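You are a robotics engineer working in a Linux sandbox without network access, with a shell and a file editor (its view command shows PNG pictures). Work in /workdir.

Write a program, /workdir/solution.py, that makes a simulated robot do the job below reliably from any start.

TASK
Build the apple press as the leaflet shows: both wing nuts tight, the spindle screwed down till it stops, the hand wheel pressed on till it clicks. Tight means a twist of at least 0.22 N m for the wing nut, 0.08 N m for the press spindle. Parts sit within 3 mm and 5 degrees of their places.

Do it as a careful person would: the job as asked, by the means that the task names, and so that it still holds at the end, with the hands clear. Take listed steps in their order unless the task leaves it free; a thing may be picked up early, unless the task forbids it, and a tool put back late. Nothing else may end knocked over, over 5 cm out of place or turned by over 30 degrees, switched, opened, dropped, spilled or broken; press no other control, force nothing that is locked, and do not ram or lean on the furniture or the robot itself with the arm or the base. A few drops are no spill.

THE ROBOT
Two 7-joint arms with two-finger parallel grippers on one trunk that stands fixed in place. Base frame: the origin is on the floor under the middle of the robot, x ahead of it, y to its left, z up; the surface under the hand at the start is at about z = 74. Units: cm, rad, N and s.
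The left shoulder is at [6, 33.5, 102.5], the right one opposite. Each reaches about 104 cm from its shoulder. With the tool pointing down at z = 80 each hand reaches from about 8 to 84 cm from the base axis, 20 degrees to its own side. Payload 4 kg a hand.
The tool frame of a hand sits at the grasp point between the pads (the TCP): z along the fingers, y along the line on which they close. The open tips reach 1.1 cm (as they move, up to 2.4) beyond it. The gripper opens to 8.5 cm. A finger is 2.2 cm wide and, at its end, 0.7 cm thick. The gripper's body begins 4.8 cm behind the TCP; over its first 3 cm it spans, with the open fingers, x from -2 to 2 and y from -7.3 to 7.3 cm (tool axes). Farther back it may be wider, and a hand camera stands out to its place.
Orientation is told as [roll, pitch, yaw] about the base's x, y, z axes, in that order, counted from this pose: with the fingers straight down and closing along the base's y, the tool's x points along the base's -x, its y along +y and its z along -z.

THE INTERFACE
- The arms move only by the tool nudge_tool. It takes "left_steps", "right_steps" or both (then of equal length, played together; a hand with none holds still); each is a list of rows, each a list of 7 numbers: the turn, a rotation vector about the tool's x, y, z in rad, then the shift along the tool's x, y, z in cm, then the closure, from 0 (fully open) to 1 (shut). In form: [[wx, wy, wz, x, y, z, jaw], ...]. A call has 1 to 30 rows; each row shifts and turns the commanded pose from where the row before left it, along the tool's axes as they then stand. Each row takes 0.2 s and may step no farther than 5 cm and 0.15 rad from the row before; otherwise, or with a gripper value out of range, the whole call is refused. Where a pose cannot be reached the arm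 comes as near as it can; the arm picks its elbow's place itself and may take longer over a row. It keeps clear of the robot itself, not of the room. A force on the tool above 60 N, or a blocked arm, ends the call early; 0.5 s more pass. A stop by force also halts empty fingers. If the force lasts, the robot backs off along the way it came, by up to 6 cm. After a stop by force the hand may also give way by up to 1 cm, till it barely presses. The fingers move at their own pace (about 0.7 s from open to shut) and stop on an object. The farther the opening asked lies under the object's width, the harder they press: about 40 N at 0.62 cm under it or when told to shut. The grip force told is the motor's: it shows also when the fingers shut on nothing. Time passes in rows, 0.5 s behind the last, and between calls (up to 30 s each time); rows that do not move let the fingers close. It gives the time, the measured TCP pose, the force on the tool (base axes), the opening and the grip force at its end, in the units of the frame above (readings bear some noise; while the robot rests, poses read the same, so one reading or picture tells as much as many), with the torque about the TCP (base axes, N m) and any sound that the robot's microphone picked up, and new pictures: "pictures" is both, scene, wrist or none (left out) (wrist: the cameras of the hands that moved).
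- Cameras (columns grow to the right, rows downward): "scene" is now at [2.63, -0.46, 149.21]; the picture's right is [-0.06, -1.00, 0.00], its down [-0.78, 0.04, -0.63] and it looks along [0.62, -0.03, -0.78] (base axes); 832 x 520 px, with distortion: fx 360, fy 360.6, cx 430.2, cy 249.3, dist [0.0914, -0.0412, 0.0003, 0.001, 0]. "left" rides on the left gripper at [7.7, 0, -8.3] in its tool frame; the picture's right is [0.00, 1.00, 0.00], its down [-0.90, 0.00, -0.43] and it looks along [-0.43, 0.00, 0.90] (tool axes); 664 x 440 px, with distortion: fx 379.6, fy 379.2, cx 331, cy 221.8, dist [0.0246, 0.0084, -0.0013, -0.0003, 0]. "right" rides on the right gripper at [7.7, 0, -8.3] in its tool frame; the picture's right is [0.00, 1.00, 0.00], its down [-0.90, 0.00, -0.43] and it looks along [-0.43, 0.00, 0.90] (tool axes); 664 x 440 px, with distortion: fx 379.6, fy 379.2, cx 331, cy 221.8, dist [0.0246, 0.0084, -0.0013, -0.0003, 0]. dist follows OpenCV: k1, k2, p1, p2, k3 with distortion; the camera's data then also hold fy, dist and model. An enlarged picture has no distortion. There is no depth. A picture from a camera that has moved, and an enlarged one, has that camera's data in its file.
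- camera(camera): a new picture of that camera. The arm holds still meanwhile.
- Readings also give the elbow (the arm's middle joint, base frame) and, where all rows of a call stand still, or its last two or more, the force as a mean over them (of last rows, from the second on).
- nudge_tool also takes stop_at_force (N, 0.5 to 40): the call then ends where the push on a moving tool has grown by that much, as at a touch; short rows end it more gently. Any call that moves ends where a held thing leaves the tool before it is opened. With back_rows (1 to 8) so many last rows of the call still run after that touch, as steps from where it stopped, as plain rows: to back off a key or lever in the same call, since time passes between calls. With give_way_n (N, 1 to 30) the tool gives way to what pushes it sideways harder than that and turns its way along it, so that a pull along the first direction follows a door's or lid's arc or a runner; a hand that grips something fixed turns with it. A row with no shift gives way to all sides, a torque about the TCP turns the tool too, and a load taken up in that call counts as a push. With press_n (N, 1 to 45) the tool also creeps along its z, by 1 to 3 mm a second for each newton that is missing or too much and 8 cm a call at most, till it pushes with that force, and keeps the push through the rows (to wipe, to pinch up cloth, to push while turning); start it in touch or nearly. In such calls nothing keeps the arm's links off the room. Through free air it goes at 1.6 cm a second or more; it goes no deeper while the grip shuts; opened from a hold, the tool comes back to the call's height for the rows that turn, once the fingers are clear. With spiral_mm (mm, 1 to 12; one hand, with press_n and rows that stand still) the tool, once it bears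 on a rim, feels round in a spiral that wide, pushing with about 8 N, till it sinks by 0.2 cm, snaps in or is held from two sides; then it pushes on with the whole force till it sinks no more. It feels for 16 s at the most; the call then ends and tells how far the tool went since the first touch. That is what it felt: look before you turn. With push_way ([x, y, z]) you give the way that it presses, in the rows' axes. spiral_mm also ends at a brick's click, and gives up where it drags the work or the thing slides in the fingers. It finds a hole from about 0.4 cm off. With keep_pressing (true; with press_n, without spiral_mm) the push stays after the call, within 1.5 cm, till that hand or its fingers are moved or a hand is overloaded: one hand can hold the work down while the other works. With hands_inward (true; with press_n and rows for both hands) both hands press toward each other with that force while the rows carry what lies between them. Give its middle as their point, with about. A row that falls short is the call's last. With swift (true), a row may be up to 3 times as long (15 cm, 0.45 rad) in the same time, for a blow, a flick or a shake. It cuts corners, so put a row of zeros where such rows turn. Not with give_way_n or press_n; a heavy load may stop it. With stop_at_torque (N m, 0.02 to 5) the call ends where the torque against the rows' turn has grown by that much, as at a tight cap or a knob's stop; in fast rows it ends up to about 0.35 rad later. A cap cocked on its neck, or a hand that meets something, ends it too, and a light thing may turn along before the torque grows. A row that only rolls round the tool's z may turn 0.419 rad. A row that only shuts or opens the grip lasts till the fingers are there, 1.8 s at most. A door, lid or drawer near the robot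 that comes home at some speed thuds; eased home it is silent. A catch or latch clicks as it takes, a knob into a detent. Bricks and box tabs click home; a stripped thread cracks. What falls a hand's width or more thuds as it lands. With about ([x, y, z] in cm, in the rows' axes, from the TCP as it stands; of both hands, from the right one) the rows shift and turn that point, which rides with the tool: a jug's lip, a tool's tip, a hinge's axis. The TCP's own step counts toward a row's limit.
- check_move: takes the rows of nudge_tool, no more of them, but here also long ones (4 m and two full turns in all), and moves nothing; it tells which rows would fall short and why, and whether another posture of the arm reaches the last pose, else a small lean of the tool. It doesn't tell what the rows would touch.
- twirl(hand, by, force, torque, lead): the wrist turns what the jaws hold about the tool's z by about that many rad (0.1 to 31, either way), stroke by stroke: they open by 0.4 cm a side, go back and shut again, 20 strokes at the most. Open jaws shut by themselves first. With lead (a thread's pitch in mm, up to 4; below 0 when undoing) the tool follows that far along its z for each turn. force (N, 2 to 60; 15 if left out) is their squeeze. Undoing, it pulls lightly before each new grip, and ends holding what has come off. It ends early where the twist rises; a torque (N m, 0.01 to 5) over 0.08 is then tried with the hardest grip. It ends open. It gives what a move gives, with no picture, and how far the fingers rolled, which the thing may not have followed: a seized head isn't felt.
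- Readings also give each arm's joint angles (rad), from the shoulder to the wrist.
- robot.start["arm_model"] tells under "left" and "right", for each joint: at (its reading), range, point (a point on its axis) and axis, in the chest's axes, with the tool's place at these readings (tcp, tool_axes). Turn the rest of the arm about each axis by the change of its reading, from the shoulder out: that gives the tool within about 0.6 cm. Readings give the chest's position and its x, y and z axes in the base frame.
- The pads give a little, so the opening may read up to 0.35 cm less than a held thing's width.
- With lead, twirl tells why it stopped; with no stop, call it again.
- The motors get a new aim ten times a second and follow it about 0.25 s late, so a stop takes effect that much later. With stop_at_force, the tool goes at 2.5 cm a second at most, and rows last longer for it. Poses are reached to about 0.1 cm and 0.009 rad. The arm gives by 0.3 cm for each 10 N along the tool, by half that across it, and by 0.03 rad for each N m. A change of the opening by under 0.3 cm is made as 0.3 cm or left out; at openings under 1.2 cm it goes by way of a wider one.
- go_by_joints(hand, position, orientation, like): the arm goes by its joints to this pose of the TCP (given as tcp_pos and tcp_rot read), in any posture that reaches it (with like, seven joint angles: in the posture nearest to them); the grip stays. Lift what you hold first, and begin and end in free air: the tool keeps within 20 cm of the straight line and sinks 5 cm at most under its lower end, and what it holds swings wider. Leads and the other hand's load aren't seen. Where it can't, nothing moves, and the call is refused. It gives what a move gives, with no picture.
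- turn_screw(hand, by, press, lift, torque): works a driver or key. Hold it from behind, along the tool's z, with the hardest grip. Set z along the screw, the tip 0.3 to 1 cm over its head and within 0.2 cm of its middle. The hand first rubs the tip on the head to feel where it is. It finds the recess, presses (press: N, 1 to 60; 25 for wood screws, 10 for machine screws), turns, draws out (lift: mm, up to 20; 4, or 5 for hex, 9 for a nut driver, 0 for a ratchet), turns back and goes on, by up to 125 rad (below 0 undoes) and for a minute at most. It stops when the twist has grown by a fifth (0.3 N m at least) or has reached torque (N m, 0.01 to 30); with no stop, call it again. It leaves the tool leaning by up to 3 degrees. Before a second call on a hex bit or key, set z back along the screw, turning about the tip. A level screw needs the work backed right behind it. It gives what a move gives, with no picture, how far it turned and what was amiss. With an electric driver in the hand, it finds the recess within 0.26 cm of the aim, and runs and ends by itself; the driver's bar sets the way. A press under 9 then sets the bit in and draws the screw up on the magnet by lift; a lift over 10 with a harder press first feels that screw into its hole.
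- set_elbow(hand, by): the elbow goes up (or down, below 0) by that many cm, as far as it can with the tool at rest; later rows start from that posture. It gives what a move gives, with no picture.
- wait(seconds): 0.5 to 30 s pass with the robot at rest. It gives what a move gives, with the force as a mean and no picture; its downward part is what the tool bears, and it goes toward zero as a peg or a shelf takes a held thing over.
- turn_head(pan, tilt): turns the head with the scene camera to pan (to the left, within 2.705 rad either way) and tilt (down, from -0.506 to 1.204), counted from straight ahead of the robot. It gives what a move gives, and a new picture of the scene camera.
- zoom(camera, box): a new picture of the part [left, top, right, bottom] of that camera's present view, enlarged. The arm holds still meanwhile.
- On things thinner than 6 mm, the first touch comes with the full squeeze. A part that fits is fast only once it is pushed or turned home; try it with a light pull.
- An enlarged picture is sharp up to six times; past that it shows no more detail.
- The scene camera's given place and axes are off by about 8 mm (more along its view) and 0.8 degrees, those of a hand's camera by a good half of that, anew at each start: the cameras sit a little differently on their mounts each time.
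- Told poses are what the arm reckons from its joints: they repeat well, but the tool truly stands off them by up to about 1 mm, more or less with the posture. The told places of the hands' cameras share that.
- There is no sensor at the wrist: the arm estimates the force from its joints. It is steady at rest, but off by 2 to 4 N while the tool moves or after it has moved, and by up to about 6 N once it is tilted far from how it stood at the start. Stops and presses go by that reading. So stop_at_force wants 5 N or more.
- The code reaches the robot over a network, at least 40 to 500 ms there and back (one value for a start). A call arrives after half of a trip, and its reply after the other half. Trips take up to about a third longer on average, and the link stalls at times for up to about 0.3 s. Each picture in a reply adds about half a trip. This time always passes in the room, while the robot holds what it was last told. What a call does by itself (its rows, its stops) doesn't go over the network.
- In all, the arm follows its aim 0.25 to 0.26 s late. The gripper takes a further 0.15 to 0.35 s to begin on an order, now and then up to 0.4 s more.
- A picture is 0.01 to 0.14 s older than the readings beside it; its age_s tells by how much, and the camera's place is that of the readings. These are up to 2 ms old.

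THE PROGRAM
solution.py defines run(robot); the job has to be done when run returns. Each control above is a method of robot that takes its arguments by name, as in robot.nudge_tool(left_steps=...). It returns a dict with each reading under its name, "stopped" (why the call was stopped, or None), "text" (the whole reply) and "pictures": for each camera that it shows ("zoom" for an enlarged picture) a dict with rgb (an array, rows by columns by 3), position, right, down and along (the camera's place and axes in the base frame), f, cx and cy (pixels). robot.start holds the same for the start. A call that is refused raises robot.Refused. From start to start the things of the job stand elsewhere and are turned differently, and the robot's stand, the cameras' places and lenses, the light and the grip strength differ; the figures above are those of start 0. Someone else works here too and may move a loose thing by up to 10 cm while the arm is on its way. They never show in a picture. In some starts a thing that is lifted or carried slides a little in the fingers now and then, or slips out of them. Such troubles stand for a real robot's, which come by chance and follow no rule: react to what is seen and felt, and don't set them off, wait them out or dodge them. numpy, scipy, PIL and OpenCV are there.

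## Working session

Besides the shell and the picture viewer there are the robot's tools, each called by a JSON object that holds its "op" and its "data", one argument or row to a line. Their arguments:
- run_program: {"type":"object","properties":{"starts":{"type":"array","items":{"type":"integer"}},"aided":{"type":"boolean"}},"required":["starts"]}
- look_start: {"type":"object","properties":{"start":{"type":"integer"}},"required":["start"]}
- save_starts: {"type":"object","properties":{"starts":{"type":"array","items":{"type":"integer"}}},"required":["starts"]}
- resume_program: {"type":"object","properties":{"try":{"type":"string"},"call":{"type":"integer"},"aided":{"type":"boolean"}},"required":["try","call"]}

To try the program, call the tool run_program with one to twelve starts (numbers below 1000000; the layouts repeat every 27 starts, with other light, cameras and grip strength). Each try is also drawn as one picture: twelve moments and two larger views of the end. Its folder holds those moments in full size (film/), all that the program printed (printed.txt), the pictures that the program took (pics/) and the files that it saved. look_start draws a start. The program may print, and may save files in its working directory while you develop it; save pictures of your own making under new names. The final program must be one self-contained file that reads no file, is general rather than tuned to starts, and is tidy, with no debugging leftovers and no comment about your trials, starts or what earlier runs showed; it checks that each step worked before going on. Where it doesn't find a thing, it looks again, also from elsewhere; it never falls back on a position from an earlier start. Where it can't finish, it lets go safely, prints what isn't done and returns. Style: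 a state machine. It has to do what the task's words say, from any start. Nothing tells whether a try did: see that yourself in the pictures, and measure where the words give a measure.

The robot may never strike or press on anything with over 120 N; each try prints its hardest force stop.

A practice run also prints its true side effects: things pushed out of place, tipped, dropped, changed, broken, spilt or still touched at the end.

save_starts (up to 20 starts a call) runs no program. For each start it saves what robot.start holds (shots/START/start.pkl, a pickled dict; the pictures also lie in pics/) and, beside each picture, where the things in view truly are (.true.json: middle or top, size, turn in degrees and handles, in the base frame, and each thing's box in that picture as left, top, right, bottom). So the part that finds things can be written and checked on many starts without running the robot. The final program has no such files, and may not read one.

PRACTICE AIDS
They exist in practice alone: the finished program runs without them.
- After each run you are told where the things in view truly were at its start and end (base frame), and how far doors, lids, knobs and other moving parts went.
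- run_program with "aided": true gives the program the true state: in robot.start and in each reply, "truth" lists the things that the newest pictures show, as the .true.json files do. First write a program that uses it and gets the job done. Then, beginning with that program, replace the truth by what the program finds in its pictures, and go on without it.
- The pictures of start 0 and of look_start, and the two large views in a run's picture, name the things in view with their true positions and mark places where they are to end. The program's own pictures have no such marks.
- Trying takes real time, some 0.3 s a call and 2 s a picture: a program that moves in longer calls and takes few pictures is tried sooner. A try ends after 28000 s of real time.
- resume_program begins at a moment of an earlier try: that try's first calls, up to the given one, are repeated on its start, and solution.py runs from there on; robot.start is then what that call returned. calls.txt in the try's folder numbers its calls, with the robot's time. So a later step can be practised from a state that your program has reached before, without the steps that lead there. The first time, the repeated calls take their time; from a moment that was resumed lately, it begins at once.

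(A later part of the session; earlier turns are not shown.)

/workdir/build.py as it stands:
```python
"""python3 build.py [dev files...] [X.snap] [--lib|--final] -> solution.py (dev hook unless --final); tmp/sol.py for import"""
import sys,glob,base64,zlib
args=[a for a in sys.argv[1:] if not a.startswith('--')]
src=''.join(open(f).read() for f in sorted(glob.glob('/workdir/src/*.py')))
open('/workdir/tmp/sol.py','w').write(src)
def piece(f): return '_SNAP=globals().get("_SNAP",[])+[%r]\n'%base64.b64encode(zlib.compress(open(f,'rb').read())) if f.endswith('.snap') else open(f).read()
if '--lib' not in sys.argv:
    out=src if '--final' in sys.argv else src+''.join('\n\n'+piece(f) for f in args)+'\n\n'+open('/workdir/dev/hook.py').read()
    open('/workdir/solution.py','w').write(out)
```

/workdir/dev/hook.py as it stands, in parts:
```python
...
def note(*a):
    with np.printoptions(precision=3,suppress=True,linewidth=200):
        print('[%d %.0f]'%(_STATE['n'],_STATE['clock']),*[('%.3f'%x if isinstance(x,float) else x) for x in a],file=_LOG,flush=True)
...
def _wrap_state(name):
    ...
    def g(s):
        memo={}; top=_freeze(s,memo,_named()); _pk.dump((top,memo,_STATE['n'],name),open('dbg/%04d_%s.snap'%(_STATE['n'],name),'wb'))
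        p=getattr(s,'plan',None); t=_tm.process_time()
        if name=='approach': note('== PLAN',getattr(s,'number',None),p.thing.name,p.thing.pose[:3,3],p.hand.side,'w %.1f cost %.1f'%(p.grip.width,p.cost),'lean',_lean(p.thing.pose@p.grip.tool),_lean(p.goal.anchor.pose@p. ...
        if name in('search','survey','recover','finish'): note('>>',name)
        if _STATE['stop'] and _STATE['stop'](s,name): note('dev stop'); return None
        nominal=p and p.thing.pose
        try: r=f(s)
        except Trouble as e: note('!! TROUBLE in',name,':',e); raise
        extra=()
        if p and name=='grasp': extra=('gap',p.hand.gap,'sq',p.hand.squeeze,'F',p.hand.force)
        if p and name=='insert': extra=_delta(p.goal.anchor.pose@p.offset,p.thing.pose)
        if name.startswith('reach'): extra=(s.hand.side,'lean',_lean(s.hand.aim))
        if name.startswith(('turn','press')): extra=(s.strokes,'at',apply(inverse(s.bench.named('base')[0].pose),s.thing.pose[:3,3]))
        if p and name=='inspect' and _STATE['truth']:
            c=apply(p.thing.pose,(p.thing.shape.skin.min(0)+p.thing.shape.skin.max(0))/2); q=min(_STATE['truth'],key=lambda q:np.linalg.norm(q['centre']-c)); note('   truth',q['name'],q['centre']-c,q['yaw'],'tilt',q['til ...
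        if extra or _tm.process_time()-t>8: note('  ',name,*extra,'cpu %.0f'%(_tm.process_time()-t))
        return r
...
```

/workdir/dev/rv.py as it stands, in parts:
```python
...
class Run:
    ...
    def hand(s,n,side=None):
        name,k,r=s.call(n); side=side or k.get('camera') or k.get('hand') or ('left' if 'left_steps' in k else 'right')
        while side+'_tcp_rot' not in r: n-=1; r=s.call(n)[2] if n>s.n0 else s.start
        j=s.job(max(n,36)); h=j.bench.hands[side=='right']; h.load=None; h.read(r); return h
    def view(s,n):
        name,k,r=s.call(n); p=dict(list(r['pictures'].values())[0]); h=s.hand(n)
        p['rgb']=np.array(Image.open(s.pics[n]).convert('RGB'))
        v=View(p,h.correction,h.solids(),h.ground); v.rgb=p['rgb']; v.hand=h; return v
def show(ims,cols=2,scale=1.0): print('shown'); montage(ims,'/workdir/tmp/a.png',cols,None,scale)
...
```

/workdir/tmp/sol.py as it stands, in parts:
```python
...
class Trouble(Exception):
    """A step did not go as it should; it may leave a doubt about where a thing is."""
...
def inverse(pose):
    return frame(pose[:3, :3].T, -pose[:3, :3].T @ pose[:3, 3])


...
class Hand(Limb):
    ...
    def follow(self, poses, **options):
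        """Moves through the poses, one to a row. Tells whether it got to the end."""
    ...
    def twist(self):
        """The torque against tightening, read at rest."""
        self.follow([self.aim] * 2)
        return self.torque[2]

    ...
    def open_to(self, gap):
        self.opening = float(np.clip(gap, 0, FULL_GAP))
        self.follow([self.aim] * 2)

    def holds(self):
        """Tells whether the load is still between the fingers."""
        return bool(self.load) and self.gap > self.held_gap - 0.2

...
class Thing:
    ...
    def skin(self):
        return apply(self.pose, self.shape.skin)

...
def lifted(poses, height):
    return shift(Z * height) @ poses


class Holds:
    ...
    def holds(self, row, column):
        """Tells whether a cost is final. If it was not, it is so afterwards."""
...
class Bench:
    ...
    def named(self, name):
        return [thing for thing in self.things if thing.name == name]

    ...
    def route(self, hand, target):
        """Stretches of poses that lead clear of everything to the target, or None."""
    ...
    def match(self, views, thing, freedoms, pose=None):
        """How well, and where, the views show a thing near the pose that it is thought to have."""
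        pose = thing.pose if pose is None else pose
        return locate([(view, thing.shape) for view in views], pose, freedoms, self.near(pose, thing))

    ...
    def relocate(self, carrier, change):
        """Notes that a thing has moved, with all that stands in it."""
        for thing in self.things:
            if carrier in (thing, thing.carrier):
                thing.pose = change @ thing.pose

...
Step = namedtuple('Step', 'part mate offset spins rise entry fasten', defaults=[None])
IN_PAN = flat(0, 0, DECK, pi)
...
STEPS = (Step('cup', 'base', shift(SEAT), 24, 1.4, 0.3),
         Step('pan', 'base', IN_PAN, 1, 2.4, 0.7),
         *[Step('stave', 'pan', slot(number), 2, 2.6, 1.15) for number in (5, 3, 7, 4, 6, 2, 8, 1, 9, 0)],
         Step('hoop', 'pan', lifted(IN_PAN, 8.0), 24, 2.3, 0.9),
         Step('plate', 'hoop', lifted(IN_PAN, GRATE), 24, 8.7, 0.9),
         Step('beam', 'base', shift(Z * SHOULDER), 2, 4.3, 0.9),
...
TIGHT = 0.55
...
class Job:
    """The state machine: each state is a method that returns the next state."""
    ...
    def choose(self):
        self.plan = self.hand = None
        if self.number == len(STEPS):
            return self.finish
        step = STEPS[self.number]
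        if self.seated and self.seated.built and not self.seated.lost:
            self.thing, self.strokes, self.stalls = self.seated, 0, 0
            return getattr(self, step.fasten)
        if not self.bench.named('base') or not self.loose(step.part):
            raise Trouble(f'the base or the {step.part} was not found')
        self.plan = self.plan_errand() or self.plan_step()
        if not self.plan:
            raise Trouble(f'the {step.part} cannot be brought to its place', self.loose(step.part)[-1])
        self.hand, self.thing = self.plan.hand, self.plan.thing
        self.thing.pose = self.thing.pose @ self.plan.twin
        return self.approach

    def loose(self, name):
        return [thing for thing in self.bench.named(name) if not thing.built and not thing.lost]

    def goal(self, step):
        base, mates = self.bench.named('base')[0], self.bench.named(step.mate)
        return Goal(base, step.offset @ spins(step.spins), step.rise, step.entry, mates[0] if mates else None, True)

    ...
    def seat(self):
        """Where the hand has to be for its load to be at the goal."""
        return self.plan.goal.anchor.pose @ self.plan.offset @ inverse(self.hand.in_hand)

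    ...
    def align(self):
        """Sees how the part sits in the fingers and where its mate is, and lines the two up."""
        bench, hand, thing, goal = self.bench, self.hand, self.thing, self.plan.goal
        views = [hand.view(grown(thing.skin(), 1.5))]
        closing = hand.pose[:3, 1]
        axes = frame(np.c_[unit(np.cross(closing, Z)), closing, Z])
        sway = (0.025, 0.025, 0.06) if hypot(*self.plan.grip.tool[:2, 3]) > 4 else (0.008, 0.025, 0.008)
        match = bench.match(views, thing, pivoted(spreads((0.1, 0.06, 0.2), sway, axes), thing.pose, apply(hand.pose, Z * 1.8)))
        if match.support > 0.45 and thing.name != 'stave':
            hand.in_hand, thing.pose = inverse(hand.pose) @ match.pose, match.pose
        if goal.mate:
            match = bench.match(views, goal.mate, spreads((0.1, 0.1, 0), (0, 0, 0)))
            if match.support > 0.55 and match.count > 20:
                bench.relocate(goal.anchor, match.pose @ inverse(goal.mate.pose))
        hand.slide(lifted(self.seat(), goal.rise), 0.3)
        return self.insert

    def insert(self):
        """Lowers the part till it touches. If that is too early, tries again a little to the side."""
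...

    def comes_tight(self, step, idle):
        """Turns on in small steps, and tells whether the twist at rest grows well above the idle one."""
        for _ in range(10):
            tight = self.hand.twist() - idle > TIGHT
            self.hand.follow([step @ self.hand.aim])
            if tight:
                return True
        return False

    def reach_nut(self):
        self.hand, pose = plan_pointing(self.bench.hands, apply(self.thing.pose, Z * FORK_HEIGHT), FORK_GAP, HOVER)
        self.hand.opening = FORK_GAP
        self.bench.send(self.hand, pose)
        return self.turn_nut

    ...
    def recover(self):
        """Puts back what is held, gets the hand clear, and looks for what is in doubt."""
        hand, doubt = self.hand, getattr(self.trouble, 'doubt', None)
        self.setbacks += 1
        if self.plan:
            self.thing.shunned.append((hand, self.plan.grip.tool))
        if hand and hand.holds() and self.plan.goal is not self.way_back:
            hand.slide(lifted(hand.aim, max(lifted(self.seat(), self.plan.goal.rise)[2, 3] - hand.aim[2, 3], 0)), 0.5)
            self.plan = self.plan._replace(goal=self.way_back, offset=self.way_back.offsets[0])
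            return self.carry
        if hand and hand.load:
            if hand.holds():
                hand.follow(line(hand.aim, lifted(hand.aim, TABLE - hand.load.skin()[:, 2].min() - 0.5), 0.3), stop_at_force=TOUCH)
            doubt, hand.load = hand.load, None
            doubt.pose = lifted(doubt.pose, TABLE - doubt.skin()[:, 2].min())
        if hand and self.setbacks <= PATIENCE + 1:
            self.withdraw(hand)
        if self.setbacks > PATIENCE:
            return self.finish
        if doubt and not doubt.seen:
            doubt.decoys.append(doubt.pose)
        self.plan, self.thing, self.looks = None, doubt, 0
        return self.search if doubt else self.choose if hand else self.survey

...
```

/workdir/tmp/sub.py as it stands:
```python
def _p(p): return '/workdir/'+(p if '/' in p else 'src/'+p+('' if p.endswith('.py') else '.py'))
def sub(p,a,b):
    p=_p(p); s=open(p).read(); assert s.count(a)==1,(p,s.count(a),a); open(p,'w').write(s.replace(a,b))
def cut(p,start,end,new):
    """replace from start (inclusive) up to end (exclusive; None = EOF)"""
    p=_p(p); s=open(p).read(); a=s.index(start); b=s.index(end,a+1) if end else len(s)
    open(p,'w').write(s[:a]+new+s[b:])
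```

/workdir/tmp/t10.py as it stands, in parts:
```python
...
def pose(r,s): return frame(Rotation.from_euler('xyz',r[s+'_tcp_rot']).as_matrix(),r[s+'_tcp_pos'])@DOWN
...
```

```bash
cd /workdir/tmp && cat > e10.py <<'E'
from sub import *
cut('85_job','    def comes_tight','    def reach_nut','''    def comes_tight(self, step, idle):
        """Turns on in small steps, and tells whether the twist at rest grows well above the idle one and stays."""
        high = 0
        for _ in range(12):
            high = high + 1 if self.hand.twist() - idle > TIGHT - 0.1 * high else 0
            if high == 2:
                return True
            self.hand.follow([step @ self.hand.aim])
        return False

''')
sub('85_job',"Step('pan', 'base', IN_PAN, 1, 2.4, 0.7)","Step('pan', 'base', IN_PAN, 1, 2.4, 0.45)")
sub('85_job',"""                bench.relocate(goal.anchor, match.pose @ inverse(goal.mate.pose))
""","""                bench.relocate(goal.anchor, match.pose @ inverse(goal.mate.pose))
            elif match.support < 0.25 and match.count > 60 and goal.mate is goal.anchor:
                raise Trouble(f'the {goal.mate.name} is not seen where it should be', goal.mate)
""")
sub('85_job',"""        if not self.bench.named('base') or not self.loose(step.part):""","""        if not self.loose('base') or not self.loose(step.part):""")
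sub('85_job',"""            self.plan = self.plan._replace(goal=self.way_back, offset=self.way_back.offsets[0])
""","""            self.plan = self.plan._replace(goal=self.way_back, offset=self.way_back.offsets[0])
            if doubt:
                doubt.lost = True
""")
E
python3 e10.py && cd .. && cat > dev/inj.py <<'E'
# dev: drops parts on purpose, skips the screwing
import random as _rnd
_RATE={'stave':0.1,'cup':0.0,'pan':0.0,'hoop':0.7,'plate':0.7,'beam':0.7,'nut':0.8,'spindle':1.0,'wheel':1.0}
PATIENCE=4
_carry=Job.carry
def carry(s):
    if not hasattr(_rnd,'_dropped'): _rnd._dropped=set(); _rnd.seed(str(s.robot.start['left_tcp_pos'])+str(s.bench.things[0].pose[:3,3].round(2)))
    h=s.hand
    if s.number not in _rnd._dropped and s.plan.goal is not s.way_back:
        _rnd._dropped.add(s.number)
        st=s.bench.route(h,lifted(s.seat(),s.plan.goal.rise))
        if st and _rnd.random()<_RATE[s.thing.name]:
            P=[p for q in st for p in q]; z0=h.aim[2,3]-s.way_back.rise
            lo=next((i for i,p in enumerate(P) if p[2,3]>z0+6),0); k=lo if _rnd.random()<0.4 else _rnd.randint(lo,max(lo,len(P)-4))
            if k>0: h.follow(P[:k])
            o=h.opening; h.opening=min(8.5,h.gap+1.2); h.follow(P[k:k+2]+[P[k:k+2][-1]]*2); h.open_to(o)
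            note('## DROP',s.thing.name,s.thing.skin().mean(0),'gap',h.gap)
            if not h.holds(): raise Trouble('dropped')
    return _carry(s)
Job.carry=carry
def reach_nut(s): return s.advance
def reach_spindle(s): return s.advance
Job.reach_nut=reach_nut; Job.reach_spindle=reach_spindle
_finish=Job.finish
def finish(s):
    if s.number<len(STEPS)-1 and STEPS[s.number].part not in('pan','beam'):
        note('## SKIP',STEPS[s.number].part)
        for t in s.bench.things[:]:
            if t.lost and t.kind.grips: s.bench.things.remove(t)
        if STEPS[s.number].part=='spindle': s.bench.things=[t for t in s.bench.things if t.name!='spindle']
        return s.advance
    return _finish(s)
Job.finish=finish
_STOP=lambda s,name: name=='insert' and s.thing.name=='wheel' and s.plan.goal.final
_MOST=1100
E
python3 build.py dev/inj.py
```

```text
(no output)
```

{"op": "run_program", "data": {
  "starts": [200,201,202,203,204,205],
  "aided": true
}}

```text
start 200: the program ran to its end; ended at 839 s after 417 calls; force stops 0; side effects: none; picture: runs/024_start200/film.png
truly, at the start (base frame, cm): steel juice cup middle [52.3, -36.7, 75.8], turned 77.0 degrees; juice pan middle [73.1, -12.5, 75.3], turned -94.0 degrees; basket stave middle [52.8, 50.8, 79.1], turned -89.0 degrees; basket stave middle [52.9, 46.8, 79.1], turned -89.0 degrees; basket stave middle [53.0, 42.8, 79.1], turned -89.0 degrees; basket stave middle [53.1, 38.8, 79.1], turned -89.0 degrees; basket stave middle [53.2, 34.8, 79.1], turned -89.0 degrees; basket stave middle [57.8, 50.9, 79.1], turned -89.0 degrees; basket stave middle [57.9, 46.9, 79.1], turned -89.0 degrees; basket stave middle [58.0, 42.9, 79.1], turned -89.0 degrees; basket stave middle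 [58.1, 38.9, 79.1], turned -89.0 degrees; basket stave middle [58.1, 34.9, 79.1], turned -89.0 degrees; basket hoop middle [78.0, 30.6, 74.9], turned -96.0 degrees; pressing plate middle [75.5, 49.3, 78.3], turned -149.0 degrees; cross beam middle [48.4, -17.1, 75.0], turned 99.0 degrees; wing nut middle [57.5, -21.9, 74.7], turned 168.0 degrees
truly, at the end (base frame, cm): steel juice cup middle [55.9, 10.0, 77.0], turned 136.0 degrees; juice pan middle [66.2, 10.0, 80.9], turned -90.0 degrees; basket stave middle [69.2, 5.1, 84.5], turned -162.0 degrees; basket stave middle [71.8, 13.1, 84.5], turned 126.0 degrees; basket stave middle [63.6, 7.0, 84.5], turned 126.0 degrees; basket stave middle [69.2, 14.9, 84.5], turned 162.0 degrees; basket stave middle [66.0, 14.9, 84.5], turned -162.0 degrees; basket stave middle [72.8, 10.0, 84.5], turned 90.0 degrees; basket stave middle [71.8, 7.0, 84.5], turned -126.0 degrees; basket stave middle [66.1, 5.2, 84.5], turned 162.0 degrees; basket stave middle [62.6, 10.0, 84.5], turned 90.0 degrees; basket stave middle [63.5, 12.9, 84.5], turned -125.0 degrees; basket hoop middle [68.0, 10.3, 88.5], turned -108.0 degrees; pressing plate middle [67.7, 9.9, 85.9], turned -175.0 degrees; cross beam middle [62.5, -6.8, 79.5], turned 119.0 degrees; wing nut middle [57.5, -21.9, 74.7], turned 168.0 degrees
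Not done: beam, nut, spindle, wheel. Last trouble: the beam cannot be brought to its place.

start 201: the program ran to its end; ended at 1036 s after 477 calls; force stops 0; side effects: none; picture: runs/024_start201/film.png
truly, at the start (base frame, cm): steel juice cup middle [69.2, -52.2, 75.8], turned -180.0 degrees; juice pan middle [74.4, -29.1, 75.3], turned 179.0 degrees; basket stave middle [53.6, 30.1, 79.1], turned -104.0 degrees; basket stave middle [52.6, 26.2, 79.1], turned -104.0 degrees; basket stave middle [51.7, 22.3, 79.1], turned -104.0 degrees; basket stave middle [50.7, 18.5, 79.1], turned -104.0 degrees; basket stave middle [49.8, 14.6, 79.1], turned -104.0 degrees; basket stave middle [58.4, 28.9, 79.1], turned -104.0 degrees; basket stave middle [57.5, 25.0, 79.1], turned -104.0 degrees; basket stave middle [56.6, 21.2, 79.1], turned -104.0 degrees; basket stave middle [55.6, 17.3, 79.1], turned -104.0 degrees; basket stave middle [54.7, 13.4, 79.1], turned -104.0 degrees; basket hoop middle [72.6, 18.8, 74.9], turned -92.0 degrees; pressing plate middle [76.8, 34.4, 78.3], turned 143.0 degrees; cross beam middle [47.1, -37.2, 75.0], turned 82.0 degrees; wing nut middle [47.5, 3.2, 74.7], turned -143.0 degrees
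truly, at the end (base frame, cm): steel juice cup middle [55.8, -5.0, 77.0], turned -75.0 degrees; juice pan middle [66.1, -5.0, 80.9], turned -90.0 degrees; basket stave middle [63.3, -2.0, 84.5], turned -126.0 degrees; basket stave middle [62.3, -5.0, 84.5], turned -90.0 degrees; basket stave middle [65.9, -10.0, 84.5], turned 161.0 degrees; basket stave middle [71.7, -1.9, 84.5], turned -54.0 degrees; basket stave middle [65.9, -0.1, 84.5], turned -162.0 degrees; basket hoop middle [67.6, -5.0, 88.5], turned -107.0 degrees; pressing plate middle [67.7, -5.0, 85.9], turned 122.0 degrees; cross beam middle [67.6, -5.1, 93.4], turned 90.0 degrees; wing nut middle [50.1, 0.3, 74.7], turned -111.0 degrees; wing nut middle [67.5, -15.1, 96.2], turned 75.0 degrees; press spindle middle [54.4, -44.9, 75.1], turned 170.0 degrees; hand wheel middle [54.4, -55.6, 74.7], turned -179.0 degrees; apple press base middle [64.3, -5.0, 84.9], turned -90.0 degrees; spindle stand middle [67.0, -44.5, 75.5], turned -90.0 degrees
DEV CRASH AttributeError("'NoneType' object has no attribute 'side'")

start 202: the program ran to its end; ended at 796 s after 441 calls; force stops 0; side effects: none; picture: runs/024_start202/film.png
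truly, at the start (base frame, cm): steel juice cup middle [58.3, -27.5, 75.8], turned -136.0 degrees; juice pan middle [72.2, -14.1, 75.3], turned -92.0 degrees; basket stave middle [53.0, 42.3, 79.1], turned -92.0 degrees; basket stave middle [52.9, 38.3, 79.1], turned -92.0 degrees; basket stave middle [52.7, 34.3, 79.1], turned -92.0 degrees; basket stave middle [52.6, 30.3, 79.1], turned -92.0 degrees; basket stave middle [52.4, 26.3, 79.1], turned -92.0 degrees; basket stave middle [58.0, 42.1, 79.1], turned -92.0 degrees; basket stave middle [57.9, 38.1, 79.1], turned -92.0 degrees; basket stave middle [57.7, 34.1, 79.1], turned -92.0 degrees; basket stave middle [57.6, 30.1, 79.1], turned -92.0 degrees; basket stave middle [57.4, 26.1, 79.1], turned -92.0 degrees; basket hoop middle [71.1, 35.7, 74.9], turned 92.0 degrees; pressing plate middle [74.6, 54.8, 78.3], turned -111.0 degrees; cross beam middle [48.4, -16.0, 75.0], turned -93.0 degrees; wing nut middle [70.9, -37.7, 74.7], turned 64.0 degrees
truly, at the end (base frame, cm): steel juice cup middle [55.8, 9.9, 77.0], turned 133.0 degrees; juice pan middle [66.1, 10.1, 80.9], turned -89.0 degrees; basket stave middle [71.8, 7.1, 84.5], turned -125.0 degrees; basket stave middle [66.0, 5.1, 84.5], turned 163.0 degrees; basket stave middle [63.3, 13.2, 84.5], turned -125.0 degrees; basket stave middle [62.3, 10.1, 84.5], turned -89.0 degrees; basket stave middle [63.3, 7.0, 84.5], turned -53.0 degrees; basket stave middle [69.2, 5.2, 84.5], turned -161.0 degrees; basket stave middle [69.1, 15.1, 84.5], turned 163.0 degrees; basket stave middle [71.7, 13.2, 84.5], turned -53.0 degrees; basket stave middle [65.9, 15.1, 84.5], turned 19.0 degrees; basket stave middle [72.7, 10.2, 84.5], turned -89.0 degrees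; basket hoop middle [67.6, 10.1, 88.5], turned -81.0 degrees; pressing plate middle [67.5, 10.1, 85.9], turned -179.0 degrees; cross beam middle [67.5, 10.1, 93.4], turned -90.0 degrees; wing nut middle [67.5, -0.1, 96.2], turned 135.0 degrees
DEV CRASH AttributeError("'NoneType' object has no attribute 'side'")

start 203: the program ran to its end; ended at 904 s after 477 calls; force stops 0; side effects: none; picture: runs/024_start203/film.png
truly, at the start (base frame, cm): steel juice cup middle [78.0, -32.3, 75.8], turned 85.0 degrees; juice pan middle [66.5, -16.0, 75.3], turned -90.0 degrees; basket stave middle [48.7, 46.7, 79.1], turned -80.0 degrees; basket stave middle [49.4, 42.7, 79.1], turned -80.0 degrees; basket stave middle [50.1, 38.8, 79.1], turned -80.0 degrees; basket stave middle [50.8, 34.8, 79.1], turned -80.0 degrees; basket stave middle [51.5, 30.9, 79.1], turned -80.0 degrees; basket stave middle [53.6, 47.5, 79.1], turned -80.0 degrees; basket stave middle [54.3, 43.6, 79.1], turned -80.0 degrees; basket stave middle [55.0, 39.7, 79.1], turned -80.0 degrees; basket stave middle [55.7, 35.7, 79.1], turned -80.0 degrees; basket stave middle [56.4, 31.8, 79.1], turned -80.0 degrees; basket hoop middle [73.2, 33.2, 74.9], turned 42.0 degrees; pressing plate middle [67.6, 54.0, 78.3], turned 17.0 degrees; cross beam middle [51.0, -17.4, 75.0], turned -91.0 degrees; wing nut middle [83.4, -12.4, 74.7], turned 49.0 degrees
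truly, at the end (base frame, cm): steel juice cup middle [55.8, 10.1, 77.0], turned 169.0 degrees; juice pan middle [66.2, 10.0, 80.9], turned -90.0 degrees; basket stave middle [63.5, 7.1, 84.5], turned 126.0 degrees; basket stave middle [66.0, 14.9, 84.5], turned -162.0 degrees; basket stave middle [71.8, 6.9, 84.5], turned 54.0 degrees; basket stave middle [69.2, 14.9, 84.5], turned -18.0 degrees; basket stave middle [66.0, 5.2, 84.5], turned 162.0 degrees; basket stave middle [63.5, 13.0, 84.5], turned 54.0 degrees; basket stave middle [71.8, 13.1, 84.5], turned -54.0 degrees; basket stave middle [72.8, 10.0, 84.5], turned -90.0 degrees; basket hoop middle [68.0, 10.2, 88.5], turned 40.0 degrees; pressing plate middle [67.7, 9.9, 85.9], turned -22.0 degrees; cross beam middle [67.6, 9.9, 93.4], turned -90.0 degrees; wing nut middle [67.5, -0.1, 96.2], turned 122.0 degrees; wing nut middle [55.6, 5.7, 76.0], turned 94.0 degrees; press spindle middle [59.8, -38.3, 75.1], turned -91.0 degrees
DEV CRASH AttributeError("'NoneType' object has no attribute 'side'")

start 204: the program ran to its end; ended at 1557 s after 714 calls; force stops 0; side effects: none; picture: runs/024_start204/film.png
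truly, at the start (base frame, cm): steel juice cup middle [76.7, -36.9, 75.8], turned 133.0 degrees; juice pan middle [70.4, -13.2, 75.3], turned -87.0 degrees; basket stave middle [50.8, 47.9, 79.1], turned -88.0 degrees; basket stave middle [50.9, 43.9, 79.1], turned -88.0 degrees; basket stave middle [51.0, 39.9, 79.1], turned -88.0 degrees; basket stave middle [51.1, 35.9, 79.1], turned -88.0 degrees; basket stave middle [51.3, 31.9, 79.1], turned -88.0 degrees; basket stave middle [55.8, 48.0, 79.1], turned -88.0 degrees; basket stave middle [55.9, 44.0, 79.1], turned -88.0 degrees; basket stave middle [56.0, 40.0, 79.1], turned -88.0 degrees; basket stave middle [56.1, 36.0, 79.1], turned -88.0 degrees; basket stave middle [56.2, 32.0, 79.1], turned -88.0 degrees; basket hoop middle [72.2, 32.7, 74.9], turned -72.0 degrees; pressing plate middle [72.3, 48.6, 78.3], turned -143.0 degrees; cross beam middle [47.3, -19.4, 75.0], turned -89.0 degrees; wing nut middle [80.7, 4.0, 74.7], turned -20.0 degrees
truly, at the end (base frame, cm): steel juice cup middle [55.9, 9.9, 77.0], turned 178.0 degrees; juice pan middle [66.1, 9.9, 80.9], turned -90.0 degrees; basket stave middle [69.1, 5.0, 84.5], turned -163.0 degrees; basket stave middle [65.9, 5.0, 84.5], turned 162.0 degrees; basket stave middle [65.9, 14.8, 84.5], turned -162.0 degrees; basket stave middle [71.6, 6.8, 84.5], turned 54.0 degrees; basket stave middle [62.3, 9.9, 84.5], turned 90.0 degrees; basket stave middle [63.4, 13.0, 84.5], turned -126.0 degrees; basket stave middle [63.3, 6.9, 84.5], turned -53.0 degrees; basket hoop middle [67.5, 9.7, 88.5], turned 147.0 degrees; pressing plate middle [94.5, 49.1, 76.8], turned 72.0 degrees; cross beam middle [67.5, 9.9, 93.4], turned -90.0 degrees; wing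 nut middle [53.9, -36.1, 74.7], turned 16.0 degrees; press spindle middle [67.5, 9.9, 96.1], turned 146.0 degrees; hand wheel middle [93.1, -18.6, 74.7], turned -117.0 degrees; apple press base middle [64.3, 10.0, 84.9], turned -90.0 degrees
DEV CRASH AttributeError("'NoneType' object has no attribute 'side'")

start 205: the program ran to its end; ended at 1170 s after 557 calls; force stops 0; side effects: none; picture: runs/024_start205/film.png
truly, at the start (base frame, cm): steel juice cup middle [53.2, -37.0, 75.8], turned -48.0 degrees; juice pan middle [70.6, -9.6, 75.3], turned -84.0 degrees; basket stave middle [54.1, 54.1, 79.1], turned -85.0 degrees; basket stave middle [54.4, 50.1, 79.1], turned -85.0 degrees; basket stave middle [54.7, 46.1, 79.1], turned -85.0 degrees; basket stave middle [55.0, 42.1, 79.1], turned -85.0 degrees; basket stave middle [55.3, 38.1, 79.1], turned -85.0 degrees; basket stave middle [59.1, 54.5, 79.1], turned -85.0 degrees; basket stave middle [59.4, 50.5, 79.1], turned -85.0 degrees; basket stave middle [59.7, 46.5, 79.1], turned -85.0 degrees; basket stave middle [60.0, 42.5, 79.1], turned -85.0 degrees; basket stave middle [60.3, 38.5, 79.1], turned -85.0 degrees; basket hoop middle [78.0, 36.9, 74.9], turned 9.0 degrees; pressing plate middle [83.3, 60.3, 78.3], turned 118.0 degrees; cross beam middle [48.6, -12.3, 75.0], turned -83.0 degrees; wing nut middle [80.6, 10.3, 74.7], turned 56.0 degrees
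truly, at the end (base frame, cm): steel juice cup middle [55.7, 15.0, 77.0], turned 41.0 degrees; juice pan middle [66.2, 15.0, 80.9], turned -90.0 degrees; basket stave middle [72.8, 15.0, 84.5], turned 90.0 degrees; basket stave middle [71.7, 18.1, 84.5], turned -54.0 degrees; basket stave middle [69.2, 20.0, 84.5], turned 162.0 degrees; basket stave middle [69.1, 10.2, 84.5], turned -162.0 degrees; basket stave middle [66.0, 20.0, 84.5], turned -162.0 degrees; basket stave middle [62.6, 15.0, 84.5], turned 90.0 degrees; basket stave middle [71.8, 12.0, 84.5], turned -126.0 degrees; basket stave middle [63.5, 18.0, 84.5], turned -126.0 degrees; basket stave middle [66.1, 10.3, 84.5], turned 162.0 degrees; basket stave middle [63.5, 12.1, 84.5], turned -54.0 degrees; basket hoop middle [68.0, 15.3, 88.5], turned -5.0 degrees; pressing plate middle [67.7, 14.8, 85.9], turned 20.0 degrees; cross beam middle [67.5, 14.9, 93.4], turned 90.0 degrees; wing nut middle [67.9, 5.0, 96.3], turned -75.0 degrees
DEV CRASH AttributeError("'NoneType' object has no attribute 'side'")
```

```bash
cd /workdir && grep -A3 "line.*in g$" runs/024_start202/log.txt | tail -4 | cut -c1-150; sed -i "s/if name.startswith('reach'): extra/if name.startswith('reach') and s.hand: extra/" dev/hook.py; python3 dev/brief.py 024 | grep -v "^[0-9]* \(sta\|cup\|pan\)[* ][^|]*$" | sed 's/<nudge_tool> stopped in row [0-9]* ([a-z]* hand): //g; s/ F \[[^]]*\] T \[[^]]*\]//g; s/TROUBLE in //g; s/the held thing left the tool/LEFT/g' | cut -c1-900
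```

```text
  File "solution.py", line 2221, in g
    if name.startswith('reach'): extra=(s.hand.side,'lean',_lean(s.hand.aim))
                                        ^^^^^^^^^^^
AttributeError: 'NoneType' object has no attribute 'side'
# 024_start200
 ~3.08 ~0.81 |16 >> survey ~0.44
269 hoo L8/8 h.98 h.96 |279 LEFT |280 REFUSED nudge_tool row 1 steps farther than a row can; nothing moved |281 >> search h.23 |290 hunt hoop [77.30 29.14 74.84] tilt 1 truth basket hoop [-0.10 -0.14 0.05] tilt 0 |290 search cpu 8
290 hoo L8/8 h.98 h.88 h.82 p.88 i0.03 h.73 T[0.00 -0.10 0.]t0
310 pla L15/15 p.98 p.80 |319 <nudge_tool> heard: thud |320 ## DROP plate [65.82 10.61 105.11] gap 1.76 |320 !! carry : dropped |321 >> search p.12 |330 hunt plate [67.69 10.00 85.95] tilt 0 truth pressing plate [0.01 0.19 -0.05] tilt 0 SEAT |330 search cpu 9
330 pla L28/28 p.54 p.53 p.84 h.67 i0.00 p.56 T[-0.15 -0.10 -0.05]t0
348 bea L22/22 b.00 b.00 |359 ## DROP beam [63.54 0.93 97.51] gap 2.36 |359 !! carry : dropped |360 >> search ~0.52 b.12 |370 hunt beam None |370 search cpu 10 |370 >> survey b.12 |387 hunt beam [61.71 -6.98 80.07] tilt 109 truth cross beam [0.78 0.18 -0.57] tilt 99 |387 !! choose : the beam cannot be brought to its place |387 >> search ~0.53 b.88 |397 hunt beam [63.00 -7.03 79.56] tilt 110 truth cross beam [-0.50 0.23 -0.06] tilt 99 |397 search cpu 11 |397 !! choose : the beam cannot be brought to its place |397 >> search b.94 |406 hunt beam [62.55 -8.57 79.41] tilt 108 truth cross beam [-0.05 1.77 0.08] tilt 99 |406 search cpu 11 |406 !! choose : the beam cannot be brought to its place |406 >> search b.83 |415 hunt beam [63.30 -9.29 78.87] tilt 97 truth cross beam [-0.80 2.49 0.62] tilt 99 |415 search cpu 11 |415 !! choose : the beam cannot be brought to its place |415 >> finish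 ~0.41
# 024_start201
 ~0.66 ~0.15 |16 >> survey ~0.43
54 pan R0/0 p.94 |59 !! grasp : the hand met something on its way to the pan |61 >> search p.06 |71 hunt pan [65.68 -29.08 75.45] tilt 1 truth juice pan [0.01 -0.31 -0.15] tilt 0 |71 search cpu 13
282 hoo L15/15 h.99 h.99 h.92 p.68 i0.00 h.78 T[-0.07 -0.01 0.]t0
303 pla L22/22 p.95 p.84 |314 ## DROP plate [76.97 34.49 85.70] gap 1.75 |314 !! carry : dropped |315 >> search p.14 |323 hunt plate [80.09 35.06 78.35] tilt 0 truth pressing plate [-0.09 -0.06 0.04] tilt 0
323 pla L34/34 p.90 p.91 p.95 h.97 i-0.11 p.67 T[-0.04 -0.03 -0.05]t0
343 bea R28/28 b.00 b.00 b.88 b.44 |401 !! insert : the beam does not go in b.95 i-0.01 b.98 T[0.28 -0.17 0.02]t0
413 bea L40/40 b.00 b.97 b.92 b.79 i-0.09 b.94 T[-0.10 -0.12 0.05]t0
435 nut R24/66 n.86 n.90 |447 ## DROP nut [47.29 3.12 84.32] gap 3.01 |447 !! carry : dropped |448 >> search n.02 |458 hunt nut [50.02 0.32 74.85] tilt 92 truth wing nut [0.07 -0.02 -0.15] tilt 90 |458 search cpu 11
458 nut L28/62 n.89 n.90 n.95 b.94 i-0.07 n.90 T[0.01 9.94 -2.70]t0 |477 Traceback (most recent call last): |ile File "solution.py", line 2242, in run |lse: else: _run(P) |~~~^^^ ~~~~^^^ |ile File "solution.py", line 2072, in run |ob(robot).run() Job(robot).run() |~~~~~~~~~~~~~^^ ~~~~~~~~~~~~~~^^ |ile File "solution.py", line 1641, in run |elf.state self.state = self.state() |~~~~~~~~~^^ ~~~~~~~~~~^^ |ile File "solution.py", line 2221, in g |f if name.startswith('reach'): extra=(s.hand.side,'lean',_lean(s.hand.aim)) |^^^^^^^^^^ ^^^^^^^^^^^ |ttributeError: AttributeError: 'NoneType' object has no attribute 'side' | 
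# 024_start202
 ~0.07 ~1.39 |16 >> survey ~0.40
273 hoo L0/0 h.99 h.00 |285 ## DROP hoop [68.90 14.22 100.41] gap 0.80 |285 !! carry : dropped |286 >> search h.00 |295 hunt hoop [70.08 17.07 85.46] tilt 58 truth basket hoop [0.02 0.12 -0.06] tilt 58
295 hoo L18/46 h.86 h.89 h.97 p.73 i0.12 h.93 T[0.05 -0.10 0.]t0
314 pla L15/15 p.92 p.80 |325 ## DROP plate [74.53 54.82 84.69] gap 1.75 |325 !! carry : dropped |326 >> search p.13 |335 hunt plate [76.72 56.27 78.28] tilt 0 truth pressing plate [-0.02 0.02 0.11] tilt 0
335 pla L28/28 p.86 p.89 p.91 h.64 i0.02 p.56 T[-0.07 -0.05 -0.05]t0
355 bea L28/28 b.99 b.98 b.87 b.74 i-0.03 b.83 T[0.01 -0.03 0.05]t0
375 nut L20/70 n.88 n.91 |385 <nudge_tool> heard: thud |386 ## DROP nut [57.78 0.42 89.57] gap 2.96 |386 !! carry : dropped |387 >> search ~0.51 n.25 |397 hunt nut [54.73 -2.70 74.81] tilt 92 truth steel juice cup [1.06 12.60 2.18] tilt 0 |397 search cpu 11
397 nut* R0/0 n.81 n.87 n.87 i-0.04 n.81 T[0.11 -0.02 -0.03]t90
417 nut R24/66 n.87 n.91 n.93 b.91 i0.04 n.83 T[0.11 0.12 -0.22]t0 |441 Traceback (most recent call last): |ile File "solution.py", line 2242, in run |lse: else: _run(P) |~~~^^^ ~~~~^^^ |ile File "solution.py", line 2072, in run |ob(robot).run() Job(robot).run() |~~~~~~~~~~~~~^^ ~~~~~~~~~~~~~~^^ |ile File "solution.py", line 1641, in run |elf.state self.state = self.state() |~~~~~~~~~^^ ~~~~~~~~~~^^ |ile File "solution.py", line 2221, in g |f if name.startswith('reach'): extra=(s.hand.side,'lean',_lean(s.hand.aim)) |^^^^^^^^^^ ^^^^^^^^^^^ |ttributeError: AttributeError: 'NoneType' object has no attribute 'side' | 
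# 024_start203
 ~0.22 ~1.32 |16 >> survey ~0.43
35 cup R15/15 c.95 c.02 |41 !! grasp : the cup is not between the fingers |43 >> search c.01 |52 hunt cup [71.80 -36.48 75.86] tilt 1 truth steel juice cup [-0.10 0.08 -0.06] tilt 0
299 hoo L0/0 h.95 h.95 h.87 p.72 i-0.03 h.85 T[0.03 0.09 0.]t0
320 pla L15/15 p.89 p.78 |330 <nudge_tool> heard: thud |331 ## DROP plate [68.30 24.61 100.87] gap 1.77 |331 !! carry : dropped |332 >> search p.09 |340 hunt plate [69.10 33.42 78.29] tilt 0 truth pressing plate [-0.10 0.07 0.10] tilt 0 |340 search cpu 9
340 pla L28/28 p.89 p.81 p.91 h.86 i-0.07 p.59 T[-0.03 0.13 -0.05]t0
361 bea L28/28 b.00 b.95 |372 ## DROP beam [61.54 -3.22 94.74] gap 2.37 |372 !! carry : dropped |373 >> search b.04 |384 hunt beam [67.78 -11.05 75.33] tilt 131 |384 search cpu 12 |384 >> search b.98 |393 hunt beam [67.75 -10.87 75.05] tilt 0 |393 search cpu 12
393 bea L40/40 b.00 b.96 b.91 b.80 i-0.09 b.91 T[0.03 0.09 0.05]t180
415 nut L32/58 n.71 n.77 |426 ## DROP nut [55.77 6.56 87.50] gap 2.99 |426 !! carry : dropped |427 >> search n.11 |435 hunt nut [55.79 5.69 75.95] tilt 86 truth steel juice cup [0.00 4.41 1.04] tilt 0 |435 search cpu 11
435 nut* R28/28 n.78 n.79 n.26 i0.11 n.75 T[0.12 0.05 -0.11]t90
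455 nut L28/62 ~0.43 n.79 n.79 n.83 b.00 i-0.07 n.77 T[0.05 0.23 0.09]t0 |477 Traceback (most recent call last): |ile File "solution.py", line 2242, in run |lse: else: _run(P) |~~~^^^ ~~~~^^^ |ile File "solution.py", line 2072, in run |ob(robot).run() Job(robot).run() |~~~~~~~~~~~~~^^ ~~~~~~~~~~~~~~^^ |ile File "solution.py", line 1641, in run |elf.state self.state = self.state() |~~~~~~~~~^^ ~~~~~~~~~~^^ |ile File "solution.py", line 2221, in g |f if name.startswith('reach'): extra=(s.hand.side,'lean',_lean(s.hand.aim)) |^^^^^^^^^^ ^^^^^^^^^^^ |ttributeError: AttributeError: 'NoneType' object has no attribute 'side' | 
# 024_start204
 ~0.36 ~0.72 |15 >> survey
33 nut* L28/28 n.88 n.79 |41 LEFT |41 !! grasp : the fingers missed the nut |43 >> search n.42 |52 hunt nut [80.91 3.17 74.51] tilt 114 truth wing nut [-0.31 0.12 0.18] tilt 116 |52 search cpu 10
52 cup R15/15 ~0.47 c.86 c.89 c.92 b.52 i0.28 c.97 |73 !! inspect : the cup does not sit right
288 sta L4/4 s.84 s.93 |299 ## DROP stave [56.14 40.07 87.5] gap 0.00 |299 !! carry : dropped |300 >> search s.39 |308 hunt stave None |308 search cpu 9 |308 >> survey ~0.50 s.46 |326 hunt stave [56.40 42.52 78.69] tilt 143 truth basket stave [-0.40 -2.52 0.40] tilt 0
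326 sta L37/0 ~0.63 s.51 s.41 |334 !! grasp : the fingers missed the stave |336 >> search s.20 |345 hunt stave None |345 search cpu 9 |345 >> survey ~0.43 s.34 |363 hunt stave [56.58 39.86 79.1] tilt 0 truth basket stave [-0.58 0.13 0.] tilt 0 SEAT
423 hoo L0/0 h.96 h.94 |435 ## DROP hoop [72.31 32.47 83.24] gap 0.72 |435 !! carry : dropped |436 >> search h.80 |445 hunt hoop [71.86 31.98 74.78] tilt 1 truth basket hoop [-0.36 0.11 0.11] tilt 0 |445 search cpu 9
445 hoo L15/15 h.99 h.99 h.87 p.61 i-0.04 h.73 T[-0.13 -0.05 0.]t0
465 pla L15/15 p.76 p.76 |475 <nudge_tool> heard: thud |476 ## DROP plate [69.04 19.12 103.20] gap 1.76 |476 !! carry : dropped |477 >> search p.18 |485 hunt plate None |485 search cpu 9 |485 >> survey ~0.69 p.19 |503 hunt plate [94.75 49.15 77.19] tilt 114 truth pressing plate [-0.25 -0.05 -0.39] tilt 112 |503 !! choose : the plate cannot be brought to its place |503 >> search ~0.59 p.76 |513 hunt plate [94.89 49.23 76.48] tilt 113 truth pressing plate [-0.39 -0.13 0.32] tilt 112 |513 !! choose : the plate cannot be brought to its place |513 >> search p.67 |521 hunt plate [94.89 49.23 76.51] tilt 113 truth pressing plate [-0.39 -0.13 0.28] tilt 112 |521 !! choose : the plate cannot be brought to its place |521 >> search p.74 |529 hunt plate [94.89 49.23 76.50] tilt 113 truth pressing plate [-0.39 -0.13 0.29] tilt 112 |529 !! choose : the plate cannot be brought to its place |529 >> fini
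529 bea L22/22 b.94 b.99 b.81 b.72 i-0.16 b.87 T[-0.09 0.13 0.05]t0
549 nut R24/66 n.82 n.91 |561 ## DROP nut [54.23 -39.16 82.53] gap 2.96 |561 !! carry : dropped |562 >> search n.06 |571 hunt nut [54.00 -36.19 74.65] tilt 114 truth basket stave [11.89 41.19 9.84] tilt 0 |571 !! choose : the nut cannot be brought to its place |571 >> search n.65 |580 hunt nut [80.86 3.18 74.57] tilt 112 truth wing nut [-0.26 0.11 0.12] tilt 116 |580 search cpu 10 |580 !! choose : the nut cannot be brought to its place |580 >> search n.68 |588 hunt nut [80.87 3.19 74.55] tilt 112 truth wing nut [-0.27 0.10 0.14] tilt 116 |588 search cpu 10 |588 !! choose : the nut cannot be brought to its place |588 >> search n.68 |596 hunt nut [80.88 3.2 74.54] tilt 113 truth wing nut [-0.28 0.1 0.16] tilt 116 |596 search cpu 10 |596 !! choose : the nut cannot be brought to its place |596 >> finish |596 ## SKIP nut |596 !! choose : the nut cannot be brought to its place |596 >> search n
637 nut L64/26 n.33 n.20 |644 !! grasp : the nut is not between the fingers |646 >> search n.55 |657 hunt nut [54.02 -36.18 74.69] tilt 114 truth basket stave [11.87 41.18 9.80] tilt 0 |657 search cpu 9
657 nut R36/54 n.24 |660 !! approach : the nut is not seen where it should be |661 >> finish |661 ## SKIP nut
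661 spi R19/68 s.71
665 spi* L8/8 s.75 s.75 |678 ## DROP spindle [54.75 -5.60 84.65] gap 1.89 |678 !! carry : dropped |679 >> search s.39 |689 hunt spindle [52.35 -6.76 75.09] tilt 83 truth steel juice cup [3.54 16.66 1.90] tilt 0 |689 search cpu 12
689 spi L15/68 s.48 s.57 s.43 b.33 i-0.17 s.40 T[-0.10 -0.00 -2.57]t0 |714 Traceback (most recent call last): |ile File "solution.py", line 2242, in run |lse: else: _run(P) |~~~^^^ ~~~~^^^ |ile File "solution.py", line 2072, in run |ob(robot).run() Job(robot).run() |~~~~~~~~~~~~~^^ ~~~~~~~~~~~~~~^^ |ile File "solution.py", line 1641, in run |elf.state self.state = self.state() |~~~~~~~~~^^ ~~~~~~~~~~^^ |ile File "solution.py", line 2221, in g |f if name.startswith('reach'): extra=(s.hand.side,'lean',_lean(s.hand.aim)) |^^^^^^^^^^ ^^^^^^^^^^^ |ttributeError: AttributeError: 'NoneType' object has no attribute 'side' | 
# 024_start205
 ~3.09 ~1.29 |16 >> survey ~0.41
35 nut* L24/24 n.83 n.75 |49 ## DROP nut [80.51 10.33 83.17] gap 2.28 |49 !! carry : dropped |50 >> search n.14 |59 hunt nut [77.67 10.00 74.92] tilt 91 truth wing nut [-0.07 0.09 -0.22] tilt 90 |59 search cpu 10
179 sta L8/8 s.97 s.97 |189 <nudge_tool> heard: thud |190 ## DROP stave [67.95 33.03 92.23] gap 0.00 |190 !! carry : dropped |191 >> search s.08 |199 hunt stave [58.20 31.06 75.35] tilt 90 truth basket stave [-0.00 0.03 -0.05] tilt 90 |199 search cpu 11 |199 >> search s.76 |207 hunt stave [58.18 31.08 75.33] tilt 90 truth basket stave [0.01 0.01 -0.03] tilt 90 |207 search cpu 11
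281 sta L0/0 s.94 s.90 |291 <nudge_tool> heard: thud |292 ## DROP stave [61.19 35.97 91.06] gap 0.00 |292 !! carry : dropped |293 >> search s.13 |301 hunt stave [61.59 31.50 74.54] tilt 90 truth basket stave [0.00 -0.00 -0.14] tilt 90 |301 search cpu 11
378 hoo L8/8 h.98 h.98 |390 ## DROP hoop [78.11 36.96 83.42] gap 0.76 |390 !! carry : dropped |391 >> search h.99 |401 hunt hoop [77.36 36.02 74.94] tilt 0 truth basket hoop [-0.06 0.07 -0.04] tilt 0 |401 search cpu 9
401 hoo L8/8 h.97 h.98 h.87 p.90 i0.16 h.82 T[0.00 -0.05 0.]t0
420 pla L34/34 p.92 p.91 |431 ## DROP plate [83.17 60.30 85.53] gap 1.77 |431 !! carry : dropped |432 >> search p.27 |440 hunt plate [81.35 58.85 78.36] tilt 0 truth pressing plate [0.04 0.04 0.03] tilt 0
440 pla L22/22 p.95 p.87 p.89 h.68 i0.00 p.58 T[-0.04 -0.17 -0.05]t0
460 bea L15/15 b.00 b.99 |471 ## DROP beam [67.71 15.03 102.67] gap 2.37 |471 !! carry : dropped |472 >> search b.89 |481 hunt beam [47.12 3.61 75.03] tilt 0 truth cross beam [-0.02 0.08 -0.03] tilt 180 |481 search cpu 11
481 bea L15/15 b.99 b.92 b.90 b.69 i0.03 b.91 T[-0.04 0.07 0.05]t180
501 nut* L8/8 n.81 n.87 |515 ## DROP nut [54.77 -0.94 82.71] gap 2.97 |515 !! carry : dropped |516 >> search n.03 |526 hunt nut [50.23 -0.47 74.71] tilt 116 truth steel juice cup [5.46 15.47 2.28] tilt 0 |526 search cpu 11
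526 nut R24/66 n.33 n.23 n.23 b.83 i0.09 n.34 T[-0.01 9.96 -2.92]t180 |557 Traceback (most recent call last): |ile File "solution.py", line 2242, in run |lse: else: _run(P) |~~~^^^ ~~~~^^^ |ile File "solution.py", line 2072, in run |ob(robot).run() Job(robot).run() |~~~~~~~~~~~~~^^ ~~~~~~~~~~~~~~^^ |ile File "solution.py", line 1641, in run |elf.state self.state = self.state() |~~~~~~~~~^^ ~~~~~~~~~~^^ |ile File "solution.py", line 2221, in g |f if name.startswith('reach'): extra=(s.hand.side,'lean',_lean(s.hand.aim)) |^^^^^^^^^^ ^^^^^^^^^^^ |ttributeError: AttributeError: 'NoneType' object has no attribute 'side' | 
```

```bash
cd /workdir
cat > tmp/t26.py <<'E'
import sys; sys.path.insert(0,'/workdir/dev')
from rv import *
ims=[]
for a in sys.argv[1:]:
    name,n=a.split(':'); R=Run(name); k=min(m for m in R.pics if m>=int(n)); ims.append(R.view(k).rgb)
show(ims,2,0.9)
E
python3 tmp/t26.py 024_start205:461 024_start205:482 024_start205:497 024_start205:556
```

```text
shown
```

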